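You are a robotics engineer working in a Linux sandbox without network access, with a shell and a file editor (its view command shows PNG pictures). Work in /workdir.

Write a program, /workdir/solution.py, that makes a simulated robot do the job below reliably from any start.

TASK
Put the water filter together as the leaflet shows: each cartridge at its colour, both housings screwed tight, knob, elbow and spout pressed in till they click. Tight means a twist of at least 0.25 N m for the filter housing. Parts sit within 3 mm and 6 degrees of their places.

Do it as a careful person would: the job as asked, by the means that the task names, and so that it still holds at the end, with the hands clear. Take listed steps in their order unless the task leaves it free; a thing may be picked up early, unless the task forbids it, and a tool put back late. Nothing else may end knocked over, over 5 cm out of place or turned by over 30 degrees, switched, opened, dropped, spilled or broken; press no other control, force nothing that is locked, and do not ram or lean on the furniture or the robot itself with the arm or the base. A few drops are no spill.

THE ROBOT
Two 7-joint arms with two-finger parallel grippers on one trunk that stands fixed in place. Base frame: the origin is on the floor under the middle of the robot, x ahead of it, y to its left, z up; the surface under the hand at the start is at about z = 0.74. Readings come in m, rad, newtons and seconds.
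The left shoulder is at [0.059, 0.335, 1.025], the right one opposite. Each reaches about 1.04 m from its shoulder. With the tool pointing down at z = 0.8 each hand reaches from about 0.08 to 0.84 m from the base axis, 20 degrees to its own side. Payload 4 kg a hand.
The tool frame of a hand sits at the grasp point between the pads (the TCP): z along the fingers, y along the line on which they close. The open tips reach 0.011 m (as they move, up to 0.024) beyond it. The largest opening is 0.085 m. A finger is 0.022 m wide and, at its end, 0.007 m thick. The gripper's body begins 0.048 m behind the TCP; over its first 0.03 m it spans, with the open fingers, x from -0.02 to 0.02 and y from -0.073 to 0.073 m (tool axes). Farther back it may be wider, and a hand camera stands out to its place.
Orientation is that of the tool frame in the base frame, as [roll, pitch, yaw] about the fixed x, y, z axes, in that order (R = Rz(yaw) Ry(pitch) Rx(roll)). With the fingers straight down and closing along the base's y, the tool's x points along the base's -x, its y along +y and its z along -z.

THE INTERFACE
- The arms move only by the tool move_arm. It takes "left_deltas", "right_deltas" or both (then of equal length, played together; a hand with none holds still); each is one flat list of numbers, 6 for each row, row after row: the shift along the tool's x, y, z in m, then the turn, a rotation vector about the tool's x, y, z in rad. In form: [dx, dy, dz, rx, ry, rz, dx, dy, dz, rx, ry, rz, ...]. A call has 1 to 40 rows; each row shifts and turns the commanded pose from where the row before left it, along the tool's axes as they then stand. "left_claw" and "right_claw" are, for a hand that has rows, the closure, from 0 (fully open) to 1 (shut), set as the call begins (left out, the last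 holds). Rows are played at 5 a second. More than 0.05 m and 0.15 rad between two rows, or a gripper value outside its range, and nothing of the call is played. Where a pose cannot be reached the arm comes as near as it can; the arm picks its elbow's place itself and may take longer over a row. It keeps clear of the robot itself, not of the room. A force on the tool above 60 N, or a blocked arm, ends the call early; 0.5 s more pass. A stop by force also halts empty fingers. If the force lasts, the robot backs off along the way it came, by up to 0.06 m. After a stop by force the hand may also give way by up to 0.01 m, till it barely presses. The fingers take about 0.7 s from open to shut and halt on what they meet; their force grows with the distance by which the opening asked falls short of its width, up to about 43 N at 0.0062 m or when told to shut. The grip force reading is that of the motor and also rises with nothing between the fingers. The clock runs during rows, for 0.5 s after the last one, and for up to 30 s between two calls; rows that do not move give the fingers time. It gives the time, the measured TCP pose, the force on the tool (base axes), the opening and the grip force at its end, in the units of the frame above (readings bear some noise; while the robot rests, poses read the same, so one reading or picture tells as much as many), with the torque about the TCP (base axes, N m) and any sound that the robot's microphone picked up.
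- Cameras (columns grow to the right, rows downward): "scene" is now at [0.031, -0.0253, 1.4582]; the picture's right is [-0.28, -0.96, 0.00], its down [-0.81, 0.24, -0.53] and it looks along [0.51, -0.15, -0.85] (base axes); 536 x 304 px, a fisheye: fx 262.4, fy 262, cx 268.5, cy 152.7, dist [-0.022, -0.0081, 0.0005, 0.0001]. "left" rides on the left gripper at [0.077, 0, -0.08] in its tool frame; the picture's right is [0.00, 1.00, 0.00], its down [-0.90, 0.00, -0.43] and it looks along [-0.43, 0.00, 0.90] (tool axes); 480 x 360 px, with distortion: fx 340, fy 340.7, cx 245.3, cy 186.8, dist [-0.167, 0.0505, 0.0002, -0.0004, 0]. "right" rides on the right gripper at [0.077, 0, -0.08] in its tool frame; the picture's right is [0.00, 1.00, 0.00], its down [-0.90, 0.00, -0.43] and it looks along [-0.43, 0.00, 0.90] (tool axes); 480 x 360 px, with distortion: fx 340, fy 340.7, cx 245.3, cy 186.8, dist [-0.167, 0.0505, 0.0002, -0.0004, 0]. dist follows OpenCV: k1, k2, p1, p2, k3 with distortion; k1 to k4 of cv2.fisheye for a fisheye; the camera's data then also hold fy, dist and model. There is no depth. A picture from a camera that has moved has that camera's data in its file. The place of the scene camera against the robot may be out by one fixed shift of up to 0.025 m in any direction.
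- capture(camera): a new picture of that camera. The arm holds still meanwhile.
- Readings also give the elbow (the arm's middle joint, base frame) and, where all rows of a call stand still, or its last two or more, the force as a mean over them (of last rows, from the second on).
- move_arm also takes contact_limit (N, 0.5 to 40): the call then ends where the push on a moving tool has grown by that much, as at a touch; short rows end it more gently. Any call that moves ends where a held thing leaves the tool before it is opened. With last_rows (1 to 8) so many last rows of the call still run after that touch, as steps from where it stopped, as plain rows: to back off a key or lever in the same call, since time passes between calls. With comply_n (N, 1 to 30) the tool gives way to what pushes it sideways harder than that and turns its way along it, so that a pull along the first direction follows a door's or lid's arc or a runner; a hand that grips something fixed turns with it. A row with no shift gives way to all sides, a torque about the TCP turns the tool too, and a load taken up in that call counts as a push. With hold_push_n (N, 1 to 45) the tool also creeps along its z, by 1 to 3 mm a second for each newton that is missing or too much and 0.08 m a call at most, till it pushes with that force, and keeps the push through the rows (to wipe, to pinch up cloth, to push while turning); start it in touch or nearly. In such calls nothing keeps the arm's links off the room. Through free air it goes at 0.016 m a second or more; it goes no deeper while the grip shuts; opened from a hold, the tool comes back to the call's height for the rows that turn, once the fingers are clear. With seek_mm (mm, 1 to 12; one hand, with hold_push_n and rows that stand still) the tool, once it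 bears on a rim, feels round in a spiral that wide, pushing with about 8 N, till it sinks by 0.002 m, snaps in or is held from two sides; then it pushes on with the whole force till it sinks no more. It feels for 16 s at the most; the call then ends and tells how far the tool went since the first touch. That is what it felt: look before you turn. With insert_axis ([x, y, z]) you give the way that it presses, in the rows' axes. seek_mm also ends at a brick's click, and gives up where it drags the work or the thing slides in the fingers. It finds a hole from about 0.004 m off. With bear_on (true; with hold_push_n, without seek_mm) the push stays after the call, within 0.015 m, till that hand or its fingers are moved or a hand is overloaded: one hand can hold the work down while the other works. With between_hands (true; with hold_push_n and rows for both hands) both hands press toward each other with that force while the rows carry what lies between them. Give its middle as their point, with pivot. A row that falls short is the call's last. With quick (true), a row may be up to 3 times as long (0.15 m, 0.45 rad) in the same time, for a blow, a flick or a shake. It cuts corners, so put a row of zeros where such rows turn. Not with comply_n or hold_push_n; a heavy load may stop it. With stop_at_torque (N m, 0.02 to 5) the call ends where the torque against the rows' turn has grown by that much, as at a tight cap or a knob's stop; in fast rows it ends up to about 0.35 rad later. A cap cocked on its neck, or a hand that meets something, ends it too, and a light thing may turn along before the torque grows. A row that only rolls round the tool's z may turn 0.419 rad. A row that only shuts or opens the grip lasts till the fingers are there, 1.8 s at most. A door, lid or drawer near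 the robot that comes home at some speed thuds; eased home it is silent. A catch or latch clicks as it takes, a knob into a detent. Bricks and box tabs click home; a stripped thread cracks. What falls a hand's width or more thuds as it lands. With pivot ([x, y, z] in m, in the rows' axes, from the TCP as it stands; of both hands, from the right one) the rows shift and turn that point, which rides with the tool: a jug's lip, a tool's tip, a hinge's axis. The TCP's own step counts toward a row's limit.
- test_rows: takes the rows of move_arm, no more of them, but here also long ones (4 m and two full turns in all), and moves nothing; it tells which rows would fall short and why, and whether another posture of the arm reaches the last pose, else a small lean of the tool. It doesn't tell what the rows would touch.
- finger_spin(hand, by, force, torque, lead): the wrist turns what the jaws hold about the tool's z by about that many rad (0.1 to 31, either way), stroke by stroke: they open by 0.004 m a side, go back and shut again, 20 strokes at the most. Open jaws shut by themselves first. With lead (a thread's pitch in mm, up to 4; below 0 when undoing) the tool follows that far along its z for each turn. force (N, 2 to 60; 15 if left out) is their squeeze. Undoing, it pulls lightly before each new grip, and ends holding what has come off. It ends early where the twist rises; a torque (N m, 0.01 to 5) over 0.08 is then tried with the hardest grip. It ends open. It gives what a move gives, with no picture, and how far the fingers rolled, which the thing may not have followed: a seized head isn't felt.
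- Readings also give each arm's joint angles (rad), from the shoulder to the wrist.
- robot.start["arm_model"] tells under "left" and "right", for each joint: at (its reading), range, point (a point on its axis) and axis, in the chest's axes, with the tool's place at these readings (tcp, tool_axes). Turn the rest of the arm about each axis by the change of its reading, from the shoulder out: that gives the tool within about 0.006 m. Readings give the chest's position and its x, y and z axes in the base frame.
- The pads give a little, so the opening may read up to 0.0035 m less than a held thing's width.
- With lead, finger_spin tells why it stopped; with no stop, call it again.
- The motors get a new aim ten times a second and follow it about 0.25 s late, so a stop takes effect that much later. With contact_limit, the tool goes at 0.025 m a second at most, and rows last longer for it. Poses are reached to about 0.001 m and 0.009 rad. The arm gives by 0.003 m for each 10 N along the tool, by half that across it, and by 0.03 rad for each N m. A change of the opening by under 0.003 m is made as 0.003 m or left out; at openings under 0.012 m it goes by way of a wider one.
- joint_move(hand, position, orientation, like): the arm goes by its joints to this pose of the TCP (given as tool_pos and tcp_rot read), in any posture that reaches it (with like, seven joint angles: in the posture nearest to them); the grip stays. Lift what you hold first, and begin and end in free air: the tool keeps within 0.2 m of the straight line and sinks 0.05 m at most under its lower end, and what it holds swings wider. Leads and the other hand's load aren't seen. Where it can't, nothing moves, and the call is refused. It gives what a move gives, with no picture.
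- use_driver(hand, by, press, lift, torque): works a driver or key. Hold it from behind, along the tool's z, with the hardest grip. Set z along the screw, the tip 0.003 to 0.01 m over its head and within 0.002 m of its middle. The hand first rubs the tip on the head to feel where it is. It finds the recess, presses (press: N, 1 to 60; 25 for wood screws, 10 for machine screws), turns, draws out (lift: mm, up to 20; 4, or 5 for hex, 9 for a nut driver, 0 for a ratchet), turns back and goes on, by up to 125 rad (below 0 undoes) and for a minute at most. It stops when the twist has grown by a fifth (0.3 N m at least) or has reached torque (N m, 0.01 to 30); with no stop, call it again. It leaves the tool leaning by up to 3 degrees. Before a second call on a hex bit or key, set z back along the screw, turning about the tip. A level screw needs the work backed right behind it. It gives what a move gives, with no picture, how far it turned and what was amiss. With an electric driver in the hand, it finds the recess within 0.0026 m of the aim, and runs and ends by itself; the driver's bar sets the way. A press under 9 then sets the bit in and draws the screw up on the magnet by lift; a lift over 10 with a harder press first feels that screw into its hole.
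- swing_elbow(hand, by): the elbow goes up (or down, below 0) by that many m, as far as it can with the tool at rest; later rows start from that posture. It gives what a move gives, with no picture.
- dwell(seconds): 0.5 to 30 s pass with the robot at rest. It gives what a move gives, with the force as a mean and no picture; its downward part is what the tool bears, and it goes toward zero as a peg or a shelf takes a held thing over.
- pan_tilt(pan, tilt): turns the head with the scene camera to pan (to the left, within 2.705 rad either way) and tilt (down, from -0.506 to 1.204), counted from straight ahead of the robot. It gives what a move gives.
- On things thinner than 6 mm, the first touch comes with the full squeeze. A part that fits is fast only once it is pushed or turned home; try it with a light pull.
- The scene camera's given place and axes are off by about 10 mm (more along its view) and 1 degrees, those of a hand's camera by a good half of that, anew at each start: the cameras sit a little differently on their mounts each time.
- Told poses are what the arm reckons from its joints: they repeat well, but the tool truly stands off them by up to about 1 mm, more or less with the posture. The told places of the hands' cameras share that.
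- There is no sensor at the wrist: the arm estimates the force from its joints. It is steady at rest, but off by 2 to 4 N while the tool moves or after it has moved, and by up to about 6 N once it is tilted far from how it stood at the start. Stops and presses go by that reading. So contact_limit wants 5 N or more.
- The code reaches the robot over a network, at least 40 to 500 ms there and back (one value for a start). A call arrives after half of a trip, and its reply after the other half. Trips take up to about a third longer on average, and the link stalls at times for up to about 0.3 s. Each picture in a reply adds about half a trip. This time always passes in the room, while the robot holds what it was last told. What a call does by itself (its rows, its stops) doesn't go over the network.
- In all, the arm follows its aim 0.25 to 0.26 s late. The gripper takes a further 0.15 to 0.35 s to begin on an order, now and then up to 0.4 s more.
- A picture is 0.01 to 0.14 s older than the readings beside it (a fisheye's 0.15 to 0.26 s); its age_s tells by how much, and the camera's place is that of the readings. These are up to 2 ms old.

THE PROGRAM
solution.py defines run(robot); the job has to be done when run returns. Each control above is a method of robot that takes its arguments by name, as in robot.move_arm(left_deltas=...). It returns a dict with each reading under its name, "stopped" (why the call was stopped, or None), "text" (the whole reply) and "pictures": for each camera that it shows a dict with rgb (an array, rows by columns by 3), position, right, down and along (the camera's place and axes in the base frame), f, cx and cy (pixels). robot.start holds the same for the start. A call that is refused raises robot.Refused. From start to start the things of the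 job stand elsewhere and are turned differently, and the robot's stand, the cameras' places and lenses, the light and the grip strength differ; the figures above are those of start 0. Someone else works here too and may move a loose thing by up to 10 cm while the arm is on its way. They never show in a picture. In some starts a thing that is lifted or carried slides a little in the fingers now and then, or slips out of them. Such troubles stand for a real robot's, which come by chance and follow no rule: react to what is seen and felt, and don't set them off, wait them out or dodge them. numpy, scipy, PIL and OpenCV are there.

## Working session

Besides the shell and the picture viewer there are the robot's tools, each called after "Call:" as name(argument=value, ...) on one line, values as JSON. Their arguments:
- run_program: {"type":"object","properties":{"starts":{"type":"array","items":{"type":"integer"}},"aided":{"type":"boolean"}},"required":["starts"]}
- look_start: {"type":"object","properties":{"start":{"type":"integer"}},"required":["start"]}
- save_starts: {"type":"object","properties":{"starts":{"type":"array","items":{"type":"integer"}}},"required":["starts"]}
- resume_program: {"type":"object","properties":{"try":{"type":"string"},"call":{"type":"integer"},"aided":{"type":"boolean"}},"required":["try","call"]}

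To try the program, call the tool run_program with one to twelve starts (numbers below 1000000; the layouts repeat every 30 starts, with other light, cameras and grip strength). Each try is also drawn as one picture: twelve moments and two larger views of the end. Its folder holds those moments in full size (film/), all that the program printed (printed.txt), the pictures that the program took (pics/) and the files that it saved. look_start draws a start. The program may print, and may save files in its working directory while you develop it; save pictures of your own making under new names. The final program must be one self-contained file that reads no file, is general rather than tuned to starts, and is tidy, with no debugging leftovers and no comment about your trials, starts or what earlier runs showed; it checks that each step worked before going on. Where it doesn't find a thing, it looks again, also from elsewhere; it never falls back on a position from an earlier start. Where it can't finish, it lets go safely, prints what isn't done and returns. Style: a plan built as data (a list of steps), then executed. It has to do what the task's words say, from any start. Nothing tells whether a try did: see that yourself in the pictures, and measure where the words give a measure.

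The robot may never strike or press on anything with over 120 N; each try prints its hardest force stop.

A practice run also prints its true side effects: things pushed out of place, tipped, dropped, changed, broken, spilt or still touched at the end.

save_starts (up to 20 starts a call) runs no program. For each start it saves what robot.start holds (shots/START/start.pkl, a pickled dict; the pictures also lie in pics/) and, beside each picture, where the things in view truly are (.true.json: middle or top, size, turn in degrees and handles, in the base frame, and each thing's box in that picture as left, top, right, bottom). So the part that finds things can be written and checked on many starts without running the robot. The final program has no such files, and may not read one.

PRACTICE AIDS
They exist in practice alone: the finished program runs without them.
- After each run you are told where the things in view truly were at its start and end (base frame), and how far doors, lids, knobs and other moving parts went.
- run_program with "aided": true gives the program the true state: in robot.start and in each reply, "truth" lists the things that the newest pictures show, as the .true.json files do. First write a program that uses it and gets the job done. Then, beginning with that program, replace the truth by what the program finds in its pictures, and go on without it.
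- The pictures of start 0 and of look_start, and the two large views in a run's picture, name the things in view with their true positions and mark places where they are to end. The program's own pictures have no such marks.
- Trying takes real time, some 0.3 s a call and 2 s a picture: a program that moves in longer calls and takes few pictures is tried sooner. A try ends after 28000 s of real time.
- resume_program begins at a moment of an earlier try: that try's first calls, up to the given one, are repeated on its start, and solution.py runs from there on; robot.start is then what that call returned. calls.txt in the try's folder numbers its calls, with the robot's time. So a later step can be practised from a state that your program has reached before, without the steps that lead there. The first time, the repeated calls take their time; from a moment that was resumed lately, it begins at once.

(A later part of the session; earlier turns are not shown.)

```bash
cd /workdir; cat src/57_scene.py src/70_lookout.py
```

```text
# ---------------------------------------------------------------- what is known of the scene

class Body:
    """One thing, with its pose once it has been found."""

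    def __init__(self, kind):
        self.kind, self.T, self.fast = kind, None, False
        self.last_seen = self.rest = None
        self.hunted = False

    @property
    def middle(self):
        return place(self.T, self.kind.middle)

    def lose(self):
        self.T, self.last_seen, self.hunted = None, self.middle, False

    def solids(self):
        return [] if self.T is None else self.kind.shape.at(self.T)


def best_views(views, point, most=6):
    return sorted((view for view in views if view.shows(point)), key=lambda view: np.linalg.norm(view.eye - point))[:most]


class Scene:
    """The things on the table, and how they are found in views."""

    def __init__(self, chance):
        self.chance = chance
        self.base, self.board, self.leaflet, self.tray = map(Body, (copy(BASE), BOARD, LEAFLET, TRAY))
        self.parts = [Body(kind) for kind in (RESIN, HOUSING, HOUSING, SEAL, SEAL, KNOB, ELBOW, SPOUT, PLEATED,
                                              CENTRER, CENTRER)]

    def solids(self, *without):
        height = TABLE_HEIGHT if self.board.T is None else self.board.T[2, 3]
        table = block((250, -1500, -200), (1500, 1500, 0), TABLE, 0, pose(p=height * UP))
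        bodies = [self.base, self.board, self.leaflet, self.tray] + self.parts
        return table + [item for body in bodies if body not in without for item in body.solids()]

    def join(self, part, seat):
        """Makes a part one with the base."""
        self.parts.remove(part)
        self.base.kind.shape = Solids(self.base.kind.shape.items + part.kind.shape.at(seat))

    def track_base(self, views, point):
        """Follows the base, which may slide on its board, with what lies on it; a point of it matters most.

        The arms reckon their places a little differently, so the base is put where the first view has it, and the
        other views are set right by what they show of it. Returns the views that show it.
        """
        base, before, others, shown = self.base, self.base.T, self.solids(self.base, self.tray), []
        level = pose(frame(UP, before[:3, 0]), np.r_[before[:2, 3], self.board.T[2, 3]])
        for view in views:
            fit = follow(base.kind, level, [view], others, SLIDING, self.chance)
            if fit.share < 0.6:
                wider = follow(base.kind, level, [view], others, np.multiply(SLIDING, 5), self.chance)
                fit = wider if wider.share > fit.share + 0.1 else fit
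            if fit.share > 0.45 and fit.found > 20:
                T = self.anchor(view, fit.T, point)
                if shown:
                    view.told = base.T @ inverse(T) @ view.told
                else:
                    base.T = T
                shown.append(view)
        for part in self.parts:
            if part.T is not None and np.all(np.abs(place(inverse(before), part.middle) - mm(0, 0, 140)) < mm(125, 50, 100)):
                part.T = base.T @ inverse(before) @ part.T
        return shown

    def anchor(self, view, T, point):
        """The base's pose that best fits what a view shows of it round this point."""
        items, piece = self.base.kind.shape.items, copy(self.base.kind)
        gaps = np.array([Solids([item]).distance(point[None], 1.0)[0] for item in items])
        for radius in gaps.min() + mm(80, 35):
            piece.shape, piece.middle = Solids(compress(items, gaps < radius)), point
            others = self.solids(self.base, self.tray) + list(compress(self.base.kind.shape.at(T), gaps >= radius))
            fit = Fit(piece, T, [view], others, (0.001,) * 3 + (0.002,) * 3, (3, 2, 2))
            T = fit.T if fit.found > 20 else T
        return T

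    def track(self, part, views, spread, axes=None, elsewhere=()):
        """Follows a part that is expected within spread of where it was, or elsewhere; tells whether it is there."""
        others = self.solids(part, self.tray)
        fit = max((follow(part.kind, T, views, others, spread, self.chance, axes) for T in (part.T, *elsewhere)),
                  key=lambda fit: fit.share)
        if fit.share < 0.5:
            wider = follow(part.kind, part.T, views, others, np.multiply(spread, 3), self.chance, axes)
            fit = wider if wider.share > fit.share + 0.1 else fit
        there = fit.share > 0.3 and fit.latest > 0.2
        if there:
            part.T = fit.T
        return there

    def find_station(self, views):
        """Finds the base and the board under it, and with them the errors of the cameras' mounts."""
        evidence = Evidence(views, [])
        guess = guesses(BASE, evidence, mm(300, -550, 780), mm(1000, 550, 800), self.chance)
        for T in search(BASE, evidence, guess, None, self.chance, slack=0.008)[0][:3]:
            for view in views:
                view.camera.correction = np.eye(4)
            base, board, share = calibrate(views, T, T, (16, 14, 12, 10, 8, 6, 4, 3, 2, 2))
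            if share > 0.6:
                self.base.T, self.board.T = base, board
                return True
        return False

    def find_leaflet(self, views):
        """Looks for the leaflet's print behind the board."""
        guess = nudged(self.board.T @ pose(p=mm(0, 160, 0)), self.chance.normal(size=(5000, 6)) * mm(40, 25, 0, 0, 0, 60))
        T, score = search(LEAFLET, Evidence(views, self.board.solids()), guess, None, self.chance)
        self.leaflet.T, self.leaflet.score = T[0], score[0]
        return score[0] > 0.3

    def find_tray(self, views):
        evidence = Evidence(views, self.board.solids() + self.leaflet.solids())
        middle = self.board.T[:3, 3]
        guess = guesses(TRAY, evidence, middle + mm(-400, -700, 20), middle + mm(400, 700, 80), self.chance)
        T, score = search(TRAY, evidence, guess, None, self.chance)
        fits = [Fit(TRAY, t, views, self.solids(self.tray), (0.02, 0.02, 1e-4, 1e-4, 1e-4, 0.2), (14, 10, 7, 5, 3, 2))
                for t in T[:3]]
        self.tray.T, self.tray.score = max(fits, key=lambda fit: fit.found).T, score[0]

    def standing(self, kind, low, high, ground):
        """Upright poses of a part all over a region, and in the stands if it has a stem."""
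        x, y = np.meshgrid(*(np.arange(a, b, 0.006) for a, b in zip(low[:2], high[:2])))
        spots, eye = np.c_[x.ravel(), y.ravel(), np.full(x.size, TABLE_HEIGHT)], (low + high) / 2 + 30 * UP
        if kind.stem:
            spots = np.repeat(apply(self.board.T, mm(*((*xy, 14) for xy in STANDS))), 300, axis=0)
        else:
            spots = eye + unit(spots - eye) * ground.cast(eye, unit(spots - eye))[0].clip(0, 31)[:, None]
        return pose(about(2, self.chance.uniform(-np.pi, np.pi, len(spots))), spots)

    def fit(self, part, T, views):
        """Fits a part freely, and then, if it seems to stand upright, standing on what is under it."""
        kind, others = part.kind, self.solids(part, self.tray)
        fit = Fit(kind, T, views, others, ADRIFT)
        if kind.stem or abs(fit.T[2, 2]) < 0.97:
            return fit
        R = frame(np.sign(fit.T[2, 2]) * UP, fit.T[:3, 0])
        T = pose(R, place(fit.T, kind.middle) - R @ kind.middle + 0.006 * UP)
        ground = Solids(others)
        for _ in range(3):
            T = shifted(T, -clearance(kind, T, ground) * UP)
        level = Fit(kind, T, views, others, RESTING, (3, 2, 2))
        return level if level.share > 0.85 * fit.share else fit

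    def find(self, part, views, near=None):
        """Searches the views for a part, on and round the board or near a point; tells whether it was found."""
        kind = part.kind
        corners = apply(self.board.T, mm(*oblong(450, 330, 0))) if near is None else near + mm((130,) * 3, (-130,) * 3)
        low, high = np.r_[corners.min(axis=0)[:2], TABLE_HEIGHT], np.r_[corners.max(axis=0)[:2], TABLE_HEIGHT + 0.11]
        known = [body for body in self.parts + [self.leaflet] if body is not part]
        evidence = Evidence(views, self.base.solids()[1:] + [item for body in known for item in body.solids()])
        ground = Solids(self.solids(part, self.tray))
        guess = np.r_[guesses(kind, evidence, low, high, self.chance), self.standing(kind, low, high, ground)]
        found, score = search(kind, evidence, guess, ground, self.chance)
        best, rating = None, 0.0
        for T in found[score > score[0] - 0.12]:
            showing = best_views(views, place(T, kind.heart))
            turned = nudged(T, (0, 0, 0, np.pi, 0, 0), kind.middle if kind is not HOUSING else kind.heart)
            for fit in (self.fit(part, t, showing) for t in ([T, turned] if kind.round else [T])):
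                amiss = max(abs(clearance(kind, fit.T, ground)) - 0.003, 0)
                merit = fit.share * evidence.agreement(kind, fit.T[None], 0.002)[0] - 30 * amiss
                if merit > rating:
                    best, rating = fit, merit
        part.rating = rating
        if rating > 0.2:
            part.T = best.T
            if kind in (SEAL, CENTRER, KNOB) and part.T[2, 2] < 0:
                part.T = nudged(part.T, (0, 0, 0, np.pi, 0, 0), kind.middle)
        return rating > 0.2


# ---------------------------------------------------------------- going places and looking

LEEWAY = mm((0, 0, 0), (-50, 0, 0), (-100, 0, 0), (0, 50, 0), (0, -50, 0), (0, 0, 40), (-60, 0, 40), (50, 0, 0),
            (-150, 0, 40))
DOME = np.array([distance * np.array([np.cos(up) * np.cos(around), np.cos(up) * np.sin(around), np.sin(up)])
                 for distance, up, around in product((0.21, 0.28), np.radians([25, 40, 55, 72]), np.arange(16) * np.pi / 8)])


class Lookout:
    """The two hands, as they move about over the scene and take pictures of it."""

    def __init__(self, robot):
        readings = dict(robot.start)
        self.robot, self.chance = robot, np.random.default_rng(0)
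        self.hands = [Hand(robot, side, readings) for side in ("left", "right")]
        self.scene = Scene(self.chance)
        self.unseen = []

    def other(self, hand):
        return self.hands[1 - self.hands.index(hand)]

    def fixtures(self, *without):
        return Solids(TRUNK + self.unseen + self.scene.solids(*without))

    def obstacles(self, hand, more=()):
        return Solids(self.fixtures(hand.part).items + self.other(hand).solids() + list(more))

    def keep_above(self, height):
        """Sets the height under which things may stand that have not been found."""
        self.unseen = block((200, -900, 0), (1300, 900, 1000 * height), TABLE, 0) if height else []

    def travel(self, hand, way):
        """Takes a hand to the first of some poses, in a posture from which it can go on through the rest."""
        cost, q, _, _ = hand.postures(np.array([way]))
        q = hand.arm.solve(way[0], q[0, 0]) if np.isfinite(cost[0]) else None
        if q is None:
            raise NoWay(f"the {hand.side} hand does not reach that far")
        route, hand.refuge = hand.route(q, self.obstacles(hand), self.chance), None
        for q in route:
            hand.swing(q)
        hand.refuge = hand.T

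    def park(self, hand, first=True):
        """Takes a hand out of the way, after the other one if that hems it in."""
        spot = mm(400, 480 * hand.outward, 1130)
        if np.linalg.norm(hand.T[:3, 3] - spot) > 0.02:
            T = pose(frame(-UP, (1, 0, 0)), spot) @ SPINS
            try:
                self.travel(hand, [T[hand.postures(T[:, None])[0].argmin()]])
            except NoWay:
                if not first:
                    raise
                self.park(self.other(hand), False)
                self.park(hand, False)

    def view(self, hand):
        picture = self.robot.capture(camera=hand.side)["pictures"][hand.side]
        return View(hand.camera, picture, hand.T, hand.solids() + self.other(hand).solids())

    def aim_camera(self, hand, target, eyes, costs, keep_clear=()):
        """Takes a hand's camera to the best of some places, facing the target; tells whether there was one."""
        rolls = SPINS[::2]
        T = (pose(frame(target - eyes), eyes)[:, None] @ rolls @ inverse(hand.mount)).reshape(-1, 4, 4)
        cost = hand.rate([T], hand.balls(), self.obstacles(hand, keep_clear), 0.015) + np.repeat(costs, len(rolls))
        wrists = backed(T, hand.arm.hand)[:, :3, 3]
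        apart = hand.outward * (wrists[:, 1] - backed(self.other(hand).T, hand.arm.hand)[1, 3])
        cost += np.where(apart > 0.08, 10 * np.maximum(0.22 - apart, 0), np.inf)
        for _ in range(3):
            best = cost.argmin()
            if not np.isfinite(cost[best]):
                break
            try:
                self.travel(hand, [T[best]])
                return True
            except NoWay:
                cost[np.linalg.norm(wrists - wrists[best], axis=1) < 0.12] = np.inf
        return False

    def tour(self, hand, stops):
        """The views from about these pairs of a target and an eye."""
        return [self.view(hand) for target, eye in stops
                if self.aim_camera(hand, target, eye + LEEWAY, 5 * np.linalg.norm(LEEWAY, axis=1))]

    def watch(self, hand, points, eyes_so_far, keep_clear=(), scale=1.0):
        """Takes a camera to where it sees some points freely, and from another side than the other eyes did."""
        target = np.mean(points, axis=0)
        spots = (np.array(points)[:, None] + 0.015 * np.r_[np.eye(3), -np.eye(3)[:2]]).reshape(-1, 3)
        eyes, things = target + scale * DOME, Solids(self.scene.solids())
        hands = Solids(self.other(hand).solids() + list(keep_clear))
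        costs = 3 * np.linalg.norm(DOME, axis=1) + 0.5 * unit(DOME)[:, 2]
        for k, eye in enumerate(eyes):
            rays, reach = unit(spots - eye), np.linalg.norm(spots - eye, axis=1)
            costs[k] += 3 * np.mean((things.cast(eye, rays)[0] < reach - 0.04) | (hands.cast(eye, rays)[0] < reach))
        for eye in eyes_so_far:
            costs += 1.5 * (unit(DOME) @ unit(eye - target)) ** 2
        return self.aim_camera(hand, target, eyes, costs, keep_clear)

    def wide_views(self, aside=0.0):
        stops = mm(((680, 50, 750), (480, 180, 1170)), ((740, 280, 750), (600, 180, 1150)),
                   ((520, 300, 750), (520, 440, 1170))) + aside * self.chance.normal(size=(3, 2, 3)) * (1, 1, 0)
        return [view for hand in self.hands for view in self.tour(hand, stops * (1, hand.outward, 1))]

    def close_views(self):
        """Views of both ends of the board, and of the base."""
        views, board = [], self.scene.board.T
        for hand in self.hands:
            side, middle = np.array([1, hand.outward, 1]), board[:3, 3]
            far, near = apply(board, mm((230, -130, 10), (230, 80, 10)) * (np.sign(board[1, 0]) * hand.outward, 1, 1))
            stops = [(far, far + mm(-100, 80, 320) * side), (near, near + mm(40, -100, 320) * side)]
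            stops += [(middle + mm(0, 30, 50) * side, middle + eye * side)
                      for eye in mm((0, -80, 270), (-80, 80, 270), (30, 150, 260))]
            views += self.tour(hand, stops)
            self.park(hand)
        return views

    def survey(self):
        """Finds the station, what stands round it and the loose parts."""
        scene = self.scene
        for hand in self.hands:
            if hand.T[2, 3] < 1.06:
                hand.slide(shifted(hand.T, (1.07 - hand.T[2, 3]) * UP))
        self.keep_above(1.012)
        for aside in (0.0, 0.04, 0.08):
            views = self.wide_views(aside)
            if scene.find_station(views) and scene.find_leaflet(views):
                break
        else:
            raise Mishap("the filter's base and its leaflet were not found")
        self.keep_above(0.905)
        views += self.close_views()
        scene.base.T, scene.board.T, _ = calibrate(views, scene.base.T, scene.board.T, (4, 3, 2, 2))
        scene.find_tray(views)
        for part in scene.parts:
            scene.find(part, views)
        self.keep_above(None)

    def views_round(self, point, count):
        """Views of a point from several sides."""
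        views = []
        for hand in sorted(self.hands, key=lambda hand: -hand.outward * point[1]):
            self.park(self.other(hand))
            while len(views) < count and self.watch(hand, [point], [view.eye for view in views], scale=1.35):
                views.append(self.view(hand))
            if views:
                break
        return views

    def find_lost(self, needed):
        """Looks for the parts whose places are not known: round where each was last seen, and then all over.

        Only for a part of the needed kind is a search that failed made again.
        """
        scene = self.scene
        for part in [part for part in scene.parts if part.T is None and (part.kind is needed or not part.hunted)]:
            part.hunted = True
            self.keep_above(0.86)
            views, near = [], part.last_seen
            if near is not None:
                near, part.last_seen = np.r_[near[:2], TABLE_HEIGHT + 0.03], None
                views = self.views_round(near, 3)
            if not (views and scene.find(part, views, near)):
                for hand in self.hands:
                    self.park(hand)
                scene.find(part, views + self.wide_views(0.03) + self.close_views())
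            self.keep_above(None)
        if all(part.T is None for part in scene.parts if part.kind is needed):
            raise Mishap(f"the {needed.name} was not found")
```

```bash
cd /workdir; cat src/60_motion.py src/62_grips.py
```

```text
# ---------------------------------------------------------------- motion

SWIVELS = (0.0, 0.45, 0.9)
TRUNK = post(0, 0, 0, 1200, 200, BLACK) + post(0, 0, 1200, 1580, 130, BLACK)


class Mishap(Exception):
    """Something did not go as planned; the step has to be taken up anew."""


class NoWay(Mishap):
    """A hand finds no way to where it should go, and has not moved."""


def tool_pose(reading, side):
    return pose(Rotation.from_euler("xyz", reading[side + "_tcp_rot"]).as_matrix(), reading[side + "_tool_pos"])


class Hand:
    """One arm with its gripper and camera.

    While it holds a part, grip is the tool's pose in that part's frame with the jaws' widths.
    Its refuge is a free pose that it can return to along a straight line.
    """

    def __init__(self, robot, side, readings):
        start = robot.start
        self.robot, self.side, self.readings = robot, side, readings
        self.arm = Arm(start["arm_model"][side], pose(np.transpose(start["chest axes"]), start["chest position"]))
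        self.outward = np.sign(self.arm.shoulder[1])
        self.camera = Camera(start["pictures"][side])
        self.mount = inverse(self.T) @ View(self.camera, start["pictures"][side]).told
        self.part = self.grip = self.refuge = None
        self.opening, self.clicks = FULL_OPENING, 0

    @property
    def T(self):
        return tool_pose(self.readings, self.side)

    @property
    def q(self):
        return np.array(self.readings[self.side + "_joint angles"])

    @property
    def width(self):
        return float(np.clip(self.readings[self.side + "_gripper_width"], 0.0, FULL_OPENING))

    @property
    def force(self):
        return np.array(self.readings[self.side + "_wrist_force"])

    @property
    def torque(self):
        return np.array(self.readings[self.side + "_ft_torque"])

    def solids(self):
        """The hand and its arm, as something that hides things and stands in the other arm's way."""
        _, elbow, wrist = self.arm.forward(self.q)
        links = rod(1000 * self.arm.shoulder, 1000 * elbow, 55, BLACK) + rod(1000 * elbow, 1000 * wrist, 50, BLACK)
        return hand_solids(self.T, self.width) + links

    def balls(self):
        """Balls, in the tool's frame, that fill the hand and what it holds."""
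        own = hand_balls(self.width)
        return own if self.part is None else np.r_[own, carried(inverse(self.grip.T), self.part.kind.balls)]

    # Planning.

    def gaps(self, T, elbow, wrist, balls, obstacles):
        """The room round each of the hand's balls and along the arm, for a stack of postures."""
        along = np.array([0.0, 0.2, 0.4, 0.6, 0.8, 1.0])[:, None]
        links = elbow[..., None, :] + along * (wrist - elbow)[..., None, :]
        small = balls[:, 3] < 0.015
        return np.concatenate([obstacles.distance(apply(T, balls[small, :3]), 0.05) - balls[small, 3],
                               obstacles.distance(apply(T, balls[~small, :3])) - balls[~small, 3] - 0.003,
                               obstacles.distance(links) - 0.06], axis=-1)

    def postures(self, paths):
        """For straight paths of tool poses (n, k, 4, 4): the cost of the best posture, its joints, elbow and wrist."""
        q, elbow, wrist, spare = (np.array(a) for a in zip(*(self.arm.sketch(paths, self.outward * swivel)
                                                             for swivel in SWIVELS)))
        margin = np.minimum(self.arm.margin(q), np.abs(q[..., 5]) - 0.1).min(axis=-1)
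        spare, jump = spare.min(axis=-1), np.abs(np.diff(q, axis=-2, prepend=q[..., :1, :])).max(axis=(-1, -2))
        cost = (np.maximum(0.6 - margin, 0) + 15 * np.maximum(0.04 - spare, 0) + 0.1 * jump
                + 0.04 * np.abs(q[..., 0, :] - self.q).max(axis=-1) + 0.1 * np.abs(np.array(SWIVELS) - 0.4)[:, None])
        cost[(margin < 0.15) | (spare < 0.008) | (jump > 1.2)] = np.inf
        pick = cost.argmin(axis=0), np.arange(len(paths))
        return cost[pick], q[pick], elbow[pick], wrist[pick]

    def rate(self, path, balls, obstacles, room=0.0007):
        """A cost for each of n paths, given as a list of stacks (n, 4, 4); endless where one cannot be followed."""
        paths = np.stack(path, axis=1)
        cost, _, elbow, wrist = self.postures(paths)
        usable = np.flatnonzero(np.isfinite(cost))
        for chunk in np.array_split(usable, len(usable) // 150 + 1):
            gaps = self.gaps(paths[chunk], elbow[chunk], wrist[chunk], balls, obstacles).min(axis=1)
            crowding = np.sum(np.maximum(1 - (gaps - room) / (0.007 + max(room, 0)), 0) ** 2, axis=1)
            cost[chunk] += np.where(gaps.min(axis=1, initial=1.0) > room, 0.25 * np.sqrt(crowding), np.inf)
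            cost[chunk] += 25 * (0.04 - gaps[:, -6:].min(axis=1))
        return cost

    def route(self, goal, obstacles, chance):
        """Joint angles to pass on a free way to the goal, found by growing a tree from either end."""
        balls = self.balls()

        def room(q):
            return self.gaps(*self.arm.forward(q), balls, obstacles).min(axis=-1)

        def free(a, b):
            q = np.linspace(a, b, int(np.linalg.norm((b - a) * [6, 6, 5, 5, 3, 3, 1]) / 0.1) + 3)
            from_ends = np.linalg.norm(q[:, None] - ends, axis=2)
            needed = np.minimum(0.022, (end_room - 0.003 + 0.04 * from_ends).min(axis=1))
            return all(np.all(room(q[k::6]) > needed[k::6]) for k in (2, 5, 0, 3, 1, 4) if k < len(q))

        def sprout(q, towards):
            """A posture near q: with the tool higher up, or on the way to another one."""
            if chance.random() < 0.6:
                T = self.arm.forward(q)[0]
                step = chance.normal(size=3) * 0.025 + chance.uniform(0, 0.15) * UP
                return self.arm.solve(backed(shifted(T, step), chance.uniform(-0.03, 0.06)), q)
            q = q + chance.random(7) * chance.random() * (towards - q)
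            return q + chance.normal(size=7) * chance.uniform(0.03, 0.3) * [0.5, 0.5, 0.5, 0.7, 1, 1, 1]

        ends = np.array([self.q, goal])
        end_room = room(ends)
        trees = [[[q]] for q in ends]
        way = list(ends) if free(*ends) else None
        for turn in range(600):
            if way:
                break
            own, other = trees[turn % 2], trees[1 - turn % 2]
            stem = own[chance.integers(len(own))]
            aim = sprout(stem[-1], ends[1 - turn % 2])
            if aim is None or self.arm.margin(aim) < 0.1 or self.arm.sketch(self.arm.forward(aim)[0])[3] < 0.01:
                continue
            if free(stem[-1], aim):
                own.append(stem + [aim])
                nearest = sorted(other, key=lambda branch: np.linalg.norm(branch[-1] - aim))[:2]
                way = next(((own[-1] + branch[::-1])[::1 if turn % 2 == 0 else -1]
                            for branch in (other[0], *nearest) if free(aim, branch[-1])), None)
        if not way:
            raise NoWay(f"no free way for the {self.side} hand")
        legs = []
        while len(way) > 1:
            way = way[next(k for k in range(len(way) - 1, 0, -1) if k == 1 or free(way[0], way[k])):]
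            legs.append(way[0])
        return legs

    # Moving.

    def call(self, control, **arguments):
        reply = getattr(self.robot, control)(**arguments)
        self.readings.update(reply)
        self.clicks += "snap" in str(reply.get("heard"))
        part = self.part
        if part:
            part.T = self.T @ inverse(self.grip.T)
            if self.width < self.grip.width - 0.0045:
                self.part = None
                part.lose()
                raise Mishap(f"the {part.kind.name} slipped out of the fingers")
        return reply

    def rows(self, rows, **options):
        return self.call("move_arm", **{self.side + "_deltas": np.ravel(rows).tolist()}, **options)

    def swing(self, q, splits=4):
        """Goes straight through the joints' space, in legs that keep the tool near a straight line."""
        tools = self.arm.forward(np.linspace(self.q, q, 11))[0]
        track, T = tools[:, :3, 3], tools[-1]
        bow = np.linalg.norm(track - np.linspace(track[0], track[-1], 11), axis=1).max()
        if bow < 0.12 and track[:, 2].min() > min(track[0, 2], track[-1, 2]) - 0.03 or not splits:
            try:
                reply = self.call("joint_move", hand=self.side, position=T[:3, 3].tolist(), like=list(map(float, q)),
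                                  orientation=Rotation.from_matrix(T[:3, :3]).as_euler("xyz").tolist())
            except self.robot.Refused:
                reply = None if splits else self.play(tools[1:], 0.03)
            if reply and reply["stopped"]:
                raise Mishap(f"the {self.side} arm was stopped: {reply['stopped']}")
            if reply:
                return
        self.swing((self.q + q) / 2, splits - 1)
        self.swing(q, splits - 1)

    def play(self, poses, step, turn=0.14, **options):
        """Moves the tool through these poses along straight lines, in rows no longer than step and turn."""
        rows, A = [], self.T
        for B in poses:
            shift, spin = np.split(difference(A, B), 2)
            n = int(max(np.linalg.norm(shift) / step, np.linalg.norm(spin) / turn)) + 1
            rows += [np.r_[shift @ rotation(spin * k / n) / n, spin / n] for k in range(n)]
            A = B
        for first in range(0, len(rows), 40):
            reply = self.rows(rows[first:first + 40], **options)
            if reply["stopped"]:
                break
        return reply

    def slide(self, T, within=0.002, step=0.03):
        """Moves straight to a pose through free air, and makes up for what is missing."""
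        for _ in range(3):
            reply = self.play([T], step)
            if reply["stopped"]:
                raise Mishap(f"the {self.side} arm was stopped: {reply['stopped']}")
            error = np.linalg.norm(difference(self.T, T) * [1, 1, 1, 0.05, 0.05, 0.05])
            if error < within:
                return
        if error > 0.005:
            raise Mishap(f"the {self.side} hand fell short of its aim")

    def feel(self, *poses, step=0.005, force=8.0):
        """Moves through poses till something is touched; returns how far short of the last one that was."""
        self.play(poses, step, contact_limit=force)
        return np.linalg.norm(self.T[:3, 3] - poses[-1][:3, 3])

    def seek(self):
        """Feels round in a small spiral for the way down."""
        self.rows(np.zeros((6, 6)), hold_push_n=9.0, seek_mm=3.5, insert_axis=(-self.T[2, :3]).tolist())

    def push(self, most):
        """Presses straight down, ever harder, till something clicks, and eases off."""
        aim, rest, clicks = self.T, self.force, self.clicks
        for _ in range(20):
            load = self.force - rest
            if self.clicks > clicks or load[2] > most:
                break
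            shift = np.r_[0.0001 * load[:2], -0.0015]
            if self.rows(np.r_[shift @ aim[:3, :3], 0, 0, 0])["stopped"]:
                return
            aim = shifted(aim, shift)
        self.rows(np.r_[difference(aim, self.T)[:3], 0, 0, 0])

    def shut(self, width):
        """Grips something that should be this wide."""
        self.rows(np.zeros(6), **{self.side + "_claw": 1.0})
        if abs(self.width - width) > 0.004:
            raise Mishap(f"the {self.side} hand closed to {1000 * self.width:.0f} mm, not to {1000 * width:.0f} mm")

    def jaws(self, width):
        self.opening = width
        self.rows(np.zeros(6), **{self.side + "_claw": float(np.clip(1 - width / FULL_OPENING, 0, 1))})
# ---------------------------------------------------------------- ways to hold and to fit the parts

SPINS = pose(about(2, np.arange(24) * np.pi / 12))
Grip = namedtuple("Grip", "T width opening")

# The pads, width apart and this deep from their tips, pinch the part at this height on its z or so far aside (mm).
# The tool leans from that z by each of the tilts (degrees), about the line on which the jaws close.
Hold = namedtuple("Hold", "width height depth tilts cost aside axes", defaults=(0.0, 0.0, np.eye(4)))


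def room_in(solids, poses, balls):
    """The least room between some solids and a set of balls, for each pose of these."""
    return (solids.distance(apply(poses, balls[:, :3]), 0.06) - balls[:, 3]).min(axis=-1)


def can_grip(kind, T, width, opening):
    """For tool poses in a part's frame: whether the open hand gets there, and then only the pads touch the part."""
    pads_shut = pad_balls(width)
    fits = room_in(kind.shape, T, hand_balls(width)[len(pads_shut):]) > 0.002
    if opening > width:
        for pad in np.split(pads_shut, 2):
            fits &= np.abs(room_in(kind.shape, T, pad) - 0.0007) < 0.0018
        for back in (0.0, 0.012, 0.03):
            fits[fits] = room_in(kind.shape, backed(T[fits], back), hand_balls(opening)) > 0.003
    return fits


def foot_hidden(T):
    """A cost for a tool pose, in a part's frame, whose camera looks down along the part and misses its foot."""
    return 3 * max(0.5 - angle_between(place(T, mm(*HAND_CAMERA)), UP), 0)


class Grips:
    """Tool poses in a part's frame: a row for each way to hold it and, if it is round, a column for each turn."""

    def __init__(self, kind, holds, gaps=(12, 5)):
        self.kind, rows = kind, []
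        for hold, gap in product(holds, gaps):
            width, opening = mm(hold.width, hold.width + 2 * gap)
            tilts = np.radians(sorted({side * tilt for tilt in hold.tilts for side in (-1, 1)} - {-180}))
            R = about(1, tilts) @ about(0, np.pi)
            pinch = mm(0, hold.aside, hold.height) + 0.0053 * np.abs(np.sin(tilts))[:, None] * UP
            T = hold.axes @ SPINS @ pose(R, pinch - (fingertip(width) - hold.depth / 1000) * R[:, :, 2])[:, None]
            T = T if kind.round else T.reshape(-1, 1, 4, 4)
            rows += [(t, (width, opening), hold.cost + 0.3 * (gap < gaps[0]) + foot_hidden(t[0]))
                     for t in T[can_grip(kind, T[:, 0], width, opening)]]
        self.T, self.jaws, self.cost = map(np.array, zip(*rows))

    def one(self, row, column):
        return Grip(self.T[row, column], *self.jaws[row])

    def levelled(self, T):
        """The same grips, turned a little so that some close level on a part that lies at this pose."""
        x, y, z = T[2, :3]
        out = copy(self)
        out.T = pose(about(2, wrapped(len(SPINS) * np.arctan2(y, x)) / len(SPINS) * (abs(z) < 0.9))) @ self.T
        return out

    def varied(self, T, chance, count=9000):
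        """Less neat grips for a part that lies awkwardly: slid along the pads and turned about the pinch."""
        tools = T @ self.T
        rows, columns = chance.choice(np.argwhere((tools[..., 2, 2] < -0.3) & (np.abs(tools[..., 2, 1]) < 0.4)), count).T
        step = chance.uniform(-1, 1, (count, 6)) * (0.006, 0, 0.0025, 0.13, 0.5, 0.13)
        out = copy(self)
        out.T, out.jaws = nudged(self.T[rows, columns], step, 0.018 * UP)[:, None], self.jaws[rows]
        out.cost = self.cost[rows] + np.linalg.norm(step * (60, 0, 100, 3, 0.5, 3), axis=1)
        keep = np.zeros(count, bool)
        for jaws in np.unique(out.jaws, axis=0):
            same = np.all(out.jaws == jaws, axis=1)
            keep[same] = can_grip(self.kind, out.T[same, 0], *jaws)
        out.T, out.jaws, out.cost = out.T[keep], out.jaws[keep], out.cost[keep]
        return out


class Fitting:
    """How a kind of part goes to its seat; heights in mm above the seat.

    It meets a guide at each of its entries, counts as in once it has sunk so far, and is let go at rest by opening
    the jaws by release. Where it clicks, the grip may push it with that force, and the fingertips press on its top.
    """

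    def __init__(self, kind, holds, entries, sunk, rest=0, release=10, push=0, top=None, gaps=(12, 5), room=0.7):
        self.kind, self.holds, self.gaps, self.push, self.top = kind, holds, gaps, push, top
        self.entries, (self.sunk, self.rest, self.release, self.room) = mm(*entries), mm(sunk, rest, release, room)

    @cached_property
    def grips(self):
        return Grips(self.kind, self.holds, self.gaps)

    def way_in(self, tool):
        """The way of a tool that has this pose when its part is seated: down from above, and back."""
        resting = shifted(tool, self.rest * UP)
        return [shifted(tool, (self.entries[0] + 0.04) * UP), shifted(tool, self.entries[-1] * UP), resting,
                backed(resting, 0.03), backed(resting, 0.075)]

    def way_out(self, tool):
        """The way of a tool that grips a part at this pose: in along the fingers, and up."""
        return [backed(tool, 0.1), backed(tool, 0.035), tool, shifted(tool, max(self.entries[0] + 0.03, 0.09) * UP)]


def from_above(width, height, depth=5.7, steepest=40):
    return [Hold(width, height, depth, (tilt,), 0.012 * tilt) for tilt in range(0, steepest + 1, 10)]


SIDEWAYS = 45, 60, 75, 90
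CARTRIDGE_HOLDS = from_above(33.6, 66, 14) + [Hold(33.6, height, 13, SIDEWAYS) for height in (22, 42, 60)]
FITTINGS = {fitting.kind: fitting for fitting in (
    Fitting(SEAL, [Hold(6.5, 6.7, 5.7, (tilt,), 0.2 * tilt, side * 22.3) for tilt, side in product((0, 4, 8, 15), (-1, 1))],
            (14,), 19, rest=17.5, release=6.3, gaps=(7.5,), room=-3),
    Fitting(PLEATED, CARTRIDGE_HOLDS, (18,), 6),
    Fitting(RESIN, CARTRIDGE_HOLDS, (18,), 6),
    Fitting(CENTRER, from_above(41.8, 7, steepest=60), (10,), 4),
    Fitting(HOUSING, from_above(48.5, 90, 14) + [Hold(48.5, height, 16, SIDEWAYS) for height in (42, 62, 82)],
            (102, 10), 8.2, rest=6),
    Fitting(KNOB, from_above(24.8, 10) + [Hold(24.8, 5, 10, (45, 60, 90, 120, 150, 180), 0.3)], (13,), 6,
            push=26, top=18),
    Fitting(ELBOW, from_above(17.2, 23) + from_above(14.6, 36.5)
            + [Hold(17.2, 12.5, 5.5, (60, 75, 90, 105, 120)), Hold(9.2, 1, 5.7, (135, 160, 180), 0.5),
               Hold(9.4, 18, 3.5, (60, 75, 90, 105), 0.8, axes=pose(about(1, -np.pi / 2), mm(0, 0, 36.8))),
               Hold(42.5, -4, 6, range(15, 180, 15), 0.3, axes=pose(about(1, -np.pi / 2), mm(0, 0, 21.25)))], (14,), 9,
            push=26, top=42.5),
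    Fitting(SPOUT, [Hold(7.8, 40, 7, (20, 30, 40, 50, 60, 75)), Hold(7.8, 65, 3.5, (60, 90, 120), 0.8),
                    Hold(7.8, 85, 8, (0, 15), 1.2)], (14,), 9, push=50))}


def rated(hand, tools, jaws, way, obstacles, steepest, room=0.0007):
    """Costs of tool poses (n, m, 4, 4) with the way that each stands for; jaws are each row's shut and open width."""
    tilt = angle_between(tools[..., :3, 2], -UP)
    cost, jaws = np.full(tilt.shape, np.inf), np.asarray(jaws)
    for shut, opened in np.unique(jaws, axis=0):
        chosen = np.all(jaws == (shut, opened), axis=1)[:, None] & (tilt < steepest)
        if chosen.any():
            cost[chosen] = hand.rate(way(tools[chosen]), np.r_[pad_balls(shut), hand_balls(opened)], obstacles, room)
    return cost + 0.35 * tilt ** 2


def cheapest(cost):
    return np.unravel_index(cost.argmin(), cost.shape)


class Planner:
    """Chooses hands and grips that bring a part of some kind to its seat, at once or from hand to hand."""

    def __init__(self, hands, fitting, seat):
        self.hands, self.fitting, self.seat, self.grips = hands, fitting, seat, fitting.grips
        self.seat_costs = {}

    def seating(self, hand, tools, widths, obstacles):
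        jaws = np.c_[widths, widths + self.fitting.release]
        return rated(hand, self.seat @ tools, jaws, self.fitting.way_in, obstacles, 1.65, self.fitting.room)

    def best_seating(self, hand, grip, obstacles):
        """The cost and the tool's pose for seating a part that is held with this grip."""
        tools = (SPINS if self.fitting.kind.round else SPINS[:1]) @ grip.T
        cost = self.seating(hand, tools[None], np.array([grip.width]), obstacles)[0]
        return cost.min(), self.seat @ tools[cost.argmin()]

    def row_costs(self, hand, obstacles):
        """What it costs this hand to seat the part with each row of the grips."""
        if hand not in self.seat_costs:
            self.seat_costs[hand] = self.seating(hand, self.grips.T, self.grips.jaws[:, 0], obstacles).min(axis=1)
        return self.seat_costs[hand]

    def best_taking(self, taker, held, obstacles):
        """The cost and the grip with which a hand takes over a part that is held like this, and seats it."""
        loose = held.width + self.fitting.release
        giver = Solids(hand_solids(held.T, held.width) + hand_solids(backed(held.T, 0.003), loose))
        costs = self.row_costs(taker, obstacles) + self.grips.cost + 1.5
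        best = np.inf, None
        for row in np.argsort(costs):
            if costs[row] >= best[0]:
                break
            tools, balls = self.grips.T[row], np.r_[tuple(map(hand_balls, self.grips.jaws[row]))]
            room = room_in(giver, np.array([backed(tools, back) for back in (0.0, 0.015, 0.04)]), balls).min(axis=0)
            cost = costs[row] + np.where(room > 0.0025, 100 * np.maximum(0.01 - room, 0), np.inf)
            if cost.min() < best[0]:
                best = cost.min(), self.grips.one(row, cost.argmin())
        return best

    def picking(self, hand, T, grips, obstacles):
        """What it costs this hand to pick a part up from this pose with each of the grips."""
        tools = T @ grips.T
        cost = rated(hand, tools, grips.jaws, self.fitting.way_out, obstacles, 1.1, 0.0)
        return cost + grips.cost[:, None] + 2 * tools[..., 2, 1] ** 2

    def best_pick(self, T, obstacles):
        """The cost, the hand and the grip of the best pick from this pose that leads to the seat."""
        grips = self.grips.levelled(T)
        picks = {hand: self.picking(hand, T, grips, obstacles) for hand in self.hands}
        best = np.inf, None, None
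        for hand, cost in picks.items():
            total = cost + self.row_costs(hand, obstacles)[:, None]
            if total.min() < best[0]:
                best = total.min(), hand, grips.one(*cheapest(total))
        for (hand, cost), taker in zip(picks.items(), self.hands[::-1]):
            for row in np.argsort(cost.min(axis=1))[:8]:
                if cost[row].min() + self.row_costs(taker, obstacles).min() + 1.5 >= best[0]:
                    break
                grip = grips.one(row, cost[row].argmin())
                total = cost[row].min() + self.best_taking(taker, grip, obstacles)[0]
                if total < best[0]:
                    best = total, hand, grip
        return best

    def any_pick(self, T, obstacles, chance):
        """The cost, the hand and the grip of a pick that at least gets the part out of where it lies."""
        best = np.inf, None, None
        for grips, hand in product((self.grips.levelled(T), self.grips.varied(T, chance)), self.hands):
            cost = self.picking(hand, T, grips, obstacles)
            if cost.min(initial=np.inf) < best[0]:
                best = cost.min(), hand, grips.one(*cheapest(cost))
        return best
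```

```bash
cd /workdir; cat dev/f.sh; ls runs/017*/ | head -30; grep -n "screw_tight" runs/017_start45/log.txt | cut -c1-200 | sed -n 1,60p
```

```text
#!/bin/sh
# f.sh run:start t0 t1 pattern [width]
d=$(ls -d /workdir/runs/*${1%%:*}_start${1##*:})
awk -v a=$2 -v b=$3 '$1>=a && $1<=b' $d/log.txt | grep -v " pic " | grep -E "${4:-.}" | grep -v "${NOT:-follow filter base}" | sed -e 's/ true.*//' -e 's/ (cpu.*//' -e 's/[a-z_\/]*\/\([a-z_]*\/[a-z_]*\)/\1/' -e 's/move_ //' -e 's/stop_at_torque=0.50/ST/' -e 's/contact_limit=/c/' -e 's/\.00 / /' -e 's/STOP stopped in row \([0-9]*\).*/STOP \1/' -e "${M:-s/ | M [^|]*|/ |/}" -e 's/  */ /g' -e 's/follow //' -e 's/measure_grip.track/mg/' -e 's/\/track//' -e 's/\/play//' | cut -c1-${5:-140}
runs/017_start45/:
calls.txt
dump.pkl
film
film.png
log.txt
pics
printed.txt
solution.py

runs/017_start60/:
calls.txt
dump.pkl
film
film.png
log.txt
pics
printed.txt
solution.py

runs/017_start65/:
calls.txt
dump.pkl
film
film.png
log.txt
pics
printed.txt
solution.py

268: 451.6 # 171 screw_tight/reach_over/jaws R move_ 1 right_claw=0.29 | p -72.6 13.6 221.6 | F -0.1 1.9 1.6 | M -0.29 0.04 -0.14 | w 61.1 g0  
269: 457.8 # 172 screw_tight/reach_over/travel/swing R joint   | p -45.4 11.9 211.9 | F 1.2 1.0 1.2 | M 0.06 0.07 -0.16 | w 61.7 g0  
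270: 457.8 # 173 screw_tight/reach_over/look_at_seat/view pic 69 right
271: 457.8   follow filter base screw_tight/reach_over/look_at_seat/track_base [69] share 0.75 n 246 moved -1.8 1.8 -0.0 0.4deg ERR -0.9 0.6 0.8 tilt 0.0/0 yaw -0.2 true 639 -10 784 cpu 0.8
272: 462.6 # 174 screw_tight/feel/play R move_ 13 contact_limit=8.00 | p -44.6 12.5 152.7 | F 1.7 1.0 3.5 | M -0.05 0.34 -0.10 | w 61.7 g0  
273: 464.8 # 175 screw_tight/shut R move_ 1 right_claw=1.00 | p -45.8 12.0 153.6 | F 2.2 -1.3 2.8 | M -0.04 0.31 -0.13 | w 47.9 g46  
274: 468.7 # 176 screw_tight/play R move_ 16 stop_at_torque=0.50 | p -45.0 11.3 152.9 | F 2.8 -1.8 6.4 | M 0.01 0.28 -0.18 | w 47.9 g47  
275: 470.6 # 177 screw_tight/jaws R move_ 1 right_claw=0.29 | p -45.0 11.4 152.8 | F 0.9 0.8 2.0 | M 0.15 0.26 -0.20 | w 60.1 g0  
276: 474.8 # 178 screw_tight/play R move_ 17  | p -43.3 12.6 150.8 | F 0.5 1.9 1.4 | M -0.03 0.01 -0.33 | w 60.1 g0  
277: 476.7 # 179 screw_tight/shut R move_ 1 right_claw=1.00 | p -45.8 11.7 151.3 | F 0.4 -0.2 3.2 | M -0.39 0.22 -0.31 | w 48.8 g46  
278: 480.7 # 180 screw_tight/play R move_ 16 stop_at_torque=0.50 | p -45.1 11.2 150.9 | F 3.6 -1.4 3.4 | M -0.10 0.38 -0.12 | w 48.8 g46  
279: 482.5 # 181 screw_tight/jaws R move_ 1 right_claw=0.29 | p -45.1 11.2 150.8 | F 0.1 1.2 1.7 | M -0.07 0.36 -0.19 | w 60.7 g0  
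280: 486.7 # 182 screw_tight/play R move_ 17  | p -42.5 14.4 152.4 | F 0.9 0.1 1.9 | M 0.19 0.20 -0.25 | w 60.7 g0  
281: 488.9 # 183 screw_tight/shut R move_ 1 right_claw=1.00 | p -46.0 13.2 153.4 | F 1.4 -2.6 3.2 | M -0.23 0.32 -0.36 | w 48.5 g47  
282: 492.9 # 184 screw_tight/play R move_ 16 stop_at_torque=0.50 | p -44.0 11.0 152.8 | F 2.3 -1.1 4.6 | M -0.17 0.26 -0.13 | w 48.5 g47  
283: 494.5 # 185 screw_tight/jaws R move_ 1 right_claw=0.29 | p -44.0 11.0 152.7 | F 0.4 1.6 0.8 | M -0.19 0.11 -0.16 | w 60.4 g0  
284: 498.8 # 186 screw_tight/play R move_ 17  | p -42.2 13.6 149.7 | F 1.6 1.7 1.5 | M -0.04 0.36 -0.14 | w 60.4 g0  
285: 500.8 # 187 screw_tight/shut R move_ 1 right_claw=1.00 | p -45.8 12.6 150.8 | F 1.8 -1.3 2.6 | M -0.24 0.45 -0.21 | w 48.5 g46  
286: 504.8 # 188 screw_tight/play R move_ 16 stop_at_torque=0.50 | p -44.5 11.2 149.9 | F 3.1 -1.0 1.9 | M 0.02 0.16 -0.18 | w 48.5 g46  
287: 506.6 # 189 screw_tight/jaws R move_ 1 right_claw=0.29 | p -44.6 11.2 149.8 | F -0.1 1.8 0.6 | M -0.04 0.08 -0.22 | w 60.4 g0  
288: 510.8 # 190 screw_tight/play R move_ 17  | p -42.5 13.7 152.3 | F 1.2 1.7 1.3 | M -0.07 0.18 -0.19 | w 60.4 g0  
289: 512.7 # 191 screw_tight/shut R move_ 1 right_claw=1.00 | p -45.6 13.0 153.8 | F 1.4 -2.8 2.2 | M 0.05 0.35 -0.31 | w 48.8 g46  
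290: 517.2 # 192 screw_tight/play R move_ 16 stop_at_torque=0.50 | p -43.9 11.2 153.0 | F 3.1 -1.9 4.7 | M 0.04 0.33 -0.26 | w 48.8 g46  
291: 519.0 # 193 screw_tight/jaws R move_ 1 right_claw=0.29 | p -44.0 11.2 153.0 | F 1.0 0.6 0.9 | M 0.02 0.18 -0.31 | w 60.7 g0  
292: 523.3 # 194 screw_tight/play R move_ 17  | p -42.3 13.9 149.8 | F 1.0 2.0 0.3 | M -0.05 0.19 -0.13 | w 60.7 g0  
293: 525.4 # 195 screw_tight/shut R move_ 1 right_claw=1.00 | p -45.6 12.6 150.5 | F 0.4 -0.9 2.1 | M -0.49 0.19 -0.18 | w 48.5 g46  
294: 529.5 # 196 screw_tight/play R move_ 16 stop_at_torque=0.50 | p -44.1 11.4 149.9 | F 4.2 -2.4 0.9 | M 0.08 0.23 -0.15 | w 48.5 g46  
295: 531.3 # 197 screw_tight/jaws R move_ 1 right_claw=0.29 | p -44.1 11.4 149.8 | F 0.8 0.5 0.9 | M 0.11 0.18 -0.26 | w 60.4 g0  
296: 535.5 # 198 screw_tight/play R move_ 17  | p -42.9 13.6 153.4 | F 1.2 1.3 2.0 | M 0.03 0.31 -0.14 | w 60.4 g0  
297: 537.7 # 199 screw_tight/shut R move_ 1 right_claw=1.00 | p -45.4 12.6 153.6 | F 0.7 -2.2 3.3 | M -0.26 0.17 -0.22 | w 48.5 g46  
298: 541.7 # 200 screw_tight/play R move_ 16 stop_at_torque=0.50 | p -43.8 11.4 153.3 | F 2.6 -1.5 5.6 | M 0.04 0.30 -0.26 | w 48.5 g46  
299: 543.5 # 201 screw_tight/jaws R move_ 1 right_claw=0.29 | p -43.9 11.5 153.1 | F 0.6 0.3 1.1 | M 0.02 0.17 -0.32 | w 60.4 g0  
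300: 547.8 # 202 screw_tight/play R move_ 17  | p -43.8 13.3 149.9 | F 1.6 1.6 1.6 | M 0.10 0.28 -0.28 | w 60.4 g0  
301: 549.9 # 203 screw_tight/shut R move_ 1 right_claw=1.00 | p -45.2 12.9 150.6 | F 1.2 -0.9 3.2 | M -0.01 0.28 -0.09 | w 48.8 g47  
302: 553.9 # 204 screw_tight/play R move_ 16 stop_at_torque=0.50 | p -43.9 11.4 150.1 | F 3.4 -0.5 0.5 | M -0.09 0.29 -0.13 | w 48.8 g46  
303: 555.3 # 205 screw_tight/jaws R move_ 1 right_claw=0.29 | p -42.8 12.8 150.3 | F 0.8 1.7 1.3 | M -0.10 0.15 -0.34 | w 60.7 g0  
304: 559.6 # 206 screw_tight/play R move_ 17  | p -45.9 11.8 152.9 | F 0.2 0.8 0.7 | M 0.10 0.24 -0.19 | w 60.7 g0  
305: 561.5 # 207 screw_tight/shut R move_ 1 right_claw=1.00 | p -45.2 11.9 153.2 | F -0.2 3.2 0.2 | M 0.03 0.09 -0.40 | w 48.5 g46  
306: 567.9 # 208 screw_tight/play R move_ 16 stop_at_torque=0.50 | p -44.8 11.7 152.3 | F 2.0 2.9 1.4 | M -0.05 0.28 -0.50 | w 48.5 g46 STOP stopped in row 16 (right hand): the torque grew by the amou
307: 569.1 # 209 screw_tight/jaws R move_ 1 right_claw=0.29 | p -44.8 11.7 152.2 | F 1.6 1.8 0.5 | M -0.13 0.36 -0.13 | w 60.4 g0  
308: 573.1 # 210 screw_tight/play R move_ 16  | p -45.7 11.7 153.2 | F 1.5 0.9 0.8 | M -0.06 0.38 -0.29 | w 60.4 g0  
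309: 575.0 # 211 screw_tight/shut R move_ 1 right_claw=1.00 | p -45.0 11.8 153.5 | F 1.2 0.8 3.1 | M 0.01 0.41 -0.37 | w 48.8 g46  
310: 576.3 # 212 screw_tight/play R move_ 16 stop_at_torque=0.50 | p -45.0 11.5 153.3 | F 1.6 0.9 0.7 | M 0.10 0.23 -0.66 | w 48.8 g45 STOP stopped in row 3 (right hand): the torque grew by the amount
311: 577.7 # 213 screw_tight/jaws R move_ 1 right_claw=0.29 | p -45.0 11.6 153.3 | F 1.7 1.1 -0.2 | M 0.13 0.28 -0.27 | w 60.7 g0  
312: 579.0 # 214 screw_tight/play R move_ 2  | p -45.1 11.6 152.9 | F 1.8 1.4 0.5 | M -0.05 0.42 -0.20 | w 60.7 g0  
313: 581.1 # 215 screw_tight/shut R move_ 1 right_claw=1.00 | p -45.0 11.7 153.0 | F 1.8 1.4 0.7 | M -0.04 0.47 -0.21 | w 48.8 g46  
314: 582.4 # 216 screw_tight/play R move_ 16 stop_at_torque=0.50 | p -45.2 12.8 152.9 | F -0.1 0.9 2.1 | M 0.08 -0.08 -0.40 | w 48.8 g47 STOP stopped in row 3 (right hand): the torque grew by the amou
315: 583.8 # 217 screw_tight/jaws R move_ 1 right_claw=0.29 | p -45.1 12.4 152.9 | F 0.9 1.1 1.0 | M 0.10 0.13 -0.28 | w 60.7 g0  
316: 585.0 # 218 screw_tight/play R move_ 2  | p -45.3 11.2 153.0 | F 1.1 1.3 0.6 | M 0.09 0.27 -0.28 | w 60.7 g0  
317: 587.0 # 219 screw_tight/shut R move_ 1 right_claw=1.00 | p -44.9 11.3 152.7 | F 0.9 0.9 0.7 | M 0.13 0.17 -0.16 | w 48.5 g46  
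318: 588.2 # 220 screw_tight/play R move_ 16 stop_at_torque=0.50 | p -45.1 11.9 152.5 | F 0.9 0.8 1.9 | M 0.25 0.04 -0.34 | w 48.8 g47 STOP stopped in row 2 (right hand): the torque grew by the amount
319: 589.6 # 221 screw_tight/jaws R move_ 1 right_claw=0.29 | p -45.1 11.9 152.5 | F 0.7 0.1 1.9 | M 0.29 0.20 -0.11 | w 60.7 g0  
320: 590.8 # 222 screw_tight/play R move_ 2  | p -44.8 12.0 152.5 | F 0.5 0.4 0.8 | M 0.09 0.16 -0.21 | w 60.7 g0  
321: 592.9 # 223 screw_tight/shut R move_ 1 right_claw=1.00 | p -45.1 12.0 152.7 | F 0.4 0.5 1.0 | M 0.08 0.19 -0.16 | w 48.8 g46  
322: 594.1 # 224 screw_tight/play R move_ 16 stop_at_torque=0.50 | p -45.1 12.0 152.5 | F 0.8 1.1 2.4 | M 0.16 0.20 -0.59 | w 48.8 g46 STOP stopped in row 3 (right hand): the torque grew by the amount
323: 595.6 # 225 screw_tight/jaws R move_ 1 right_claw=0.29 | p -45.1 12.0 152.5 | F 1.1 0.7 1.8 | M 0.18 0.22 -0.29 | w 60.7 g0  
324: 596.8 # 226 screw_tight/play R move_ 2  | p -44.9 12.1 152.6 | F 0.7 0.8 1.9 | M 0.05 0.19 -0.10 | w 60.7 g0  
325: 598.9 # 227 screw_tight/shut R move_ 1 right_claw=1.00 | p -45.1 12.1 152.7 | F 0.7 1.0 1.7 | M -0.03 0.13 -0.23 | w 48.8 g46  
326: 600.2 # 228 screw_tight/play R move_ 16 stop_at_torque=0.50 | p -45.0 11.0 152.7 | F 2.1 2.3 1.2 | M -0.05 -0.05 -0.46 | w 48.8 g47 STOP stopped in row 3 (right hand): the torque grew by the amou
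327: 601.7 # 229 screw_tight/jaws R move_ 1 right_claw=0.29 | p -45.2 12.0 152.9 | F 0.7 2.1 1.4 | M -0.11 0.20 -0.16 | w 60.7 g0  
```

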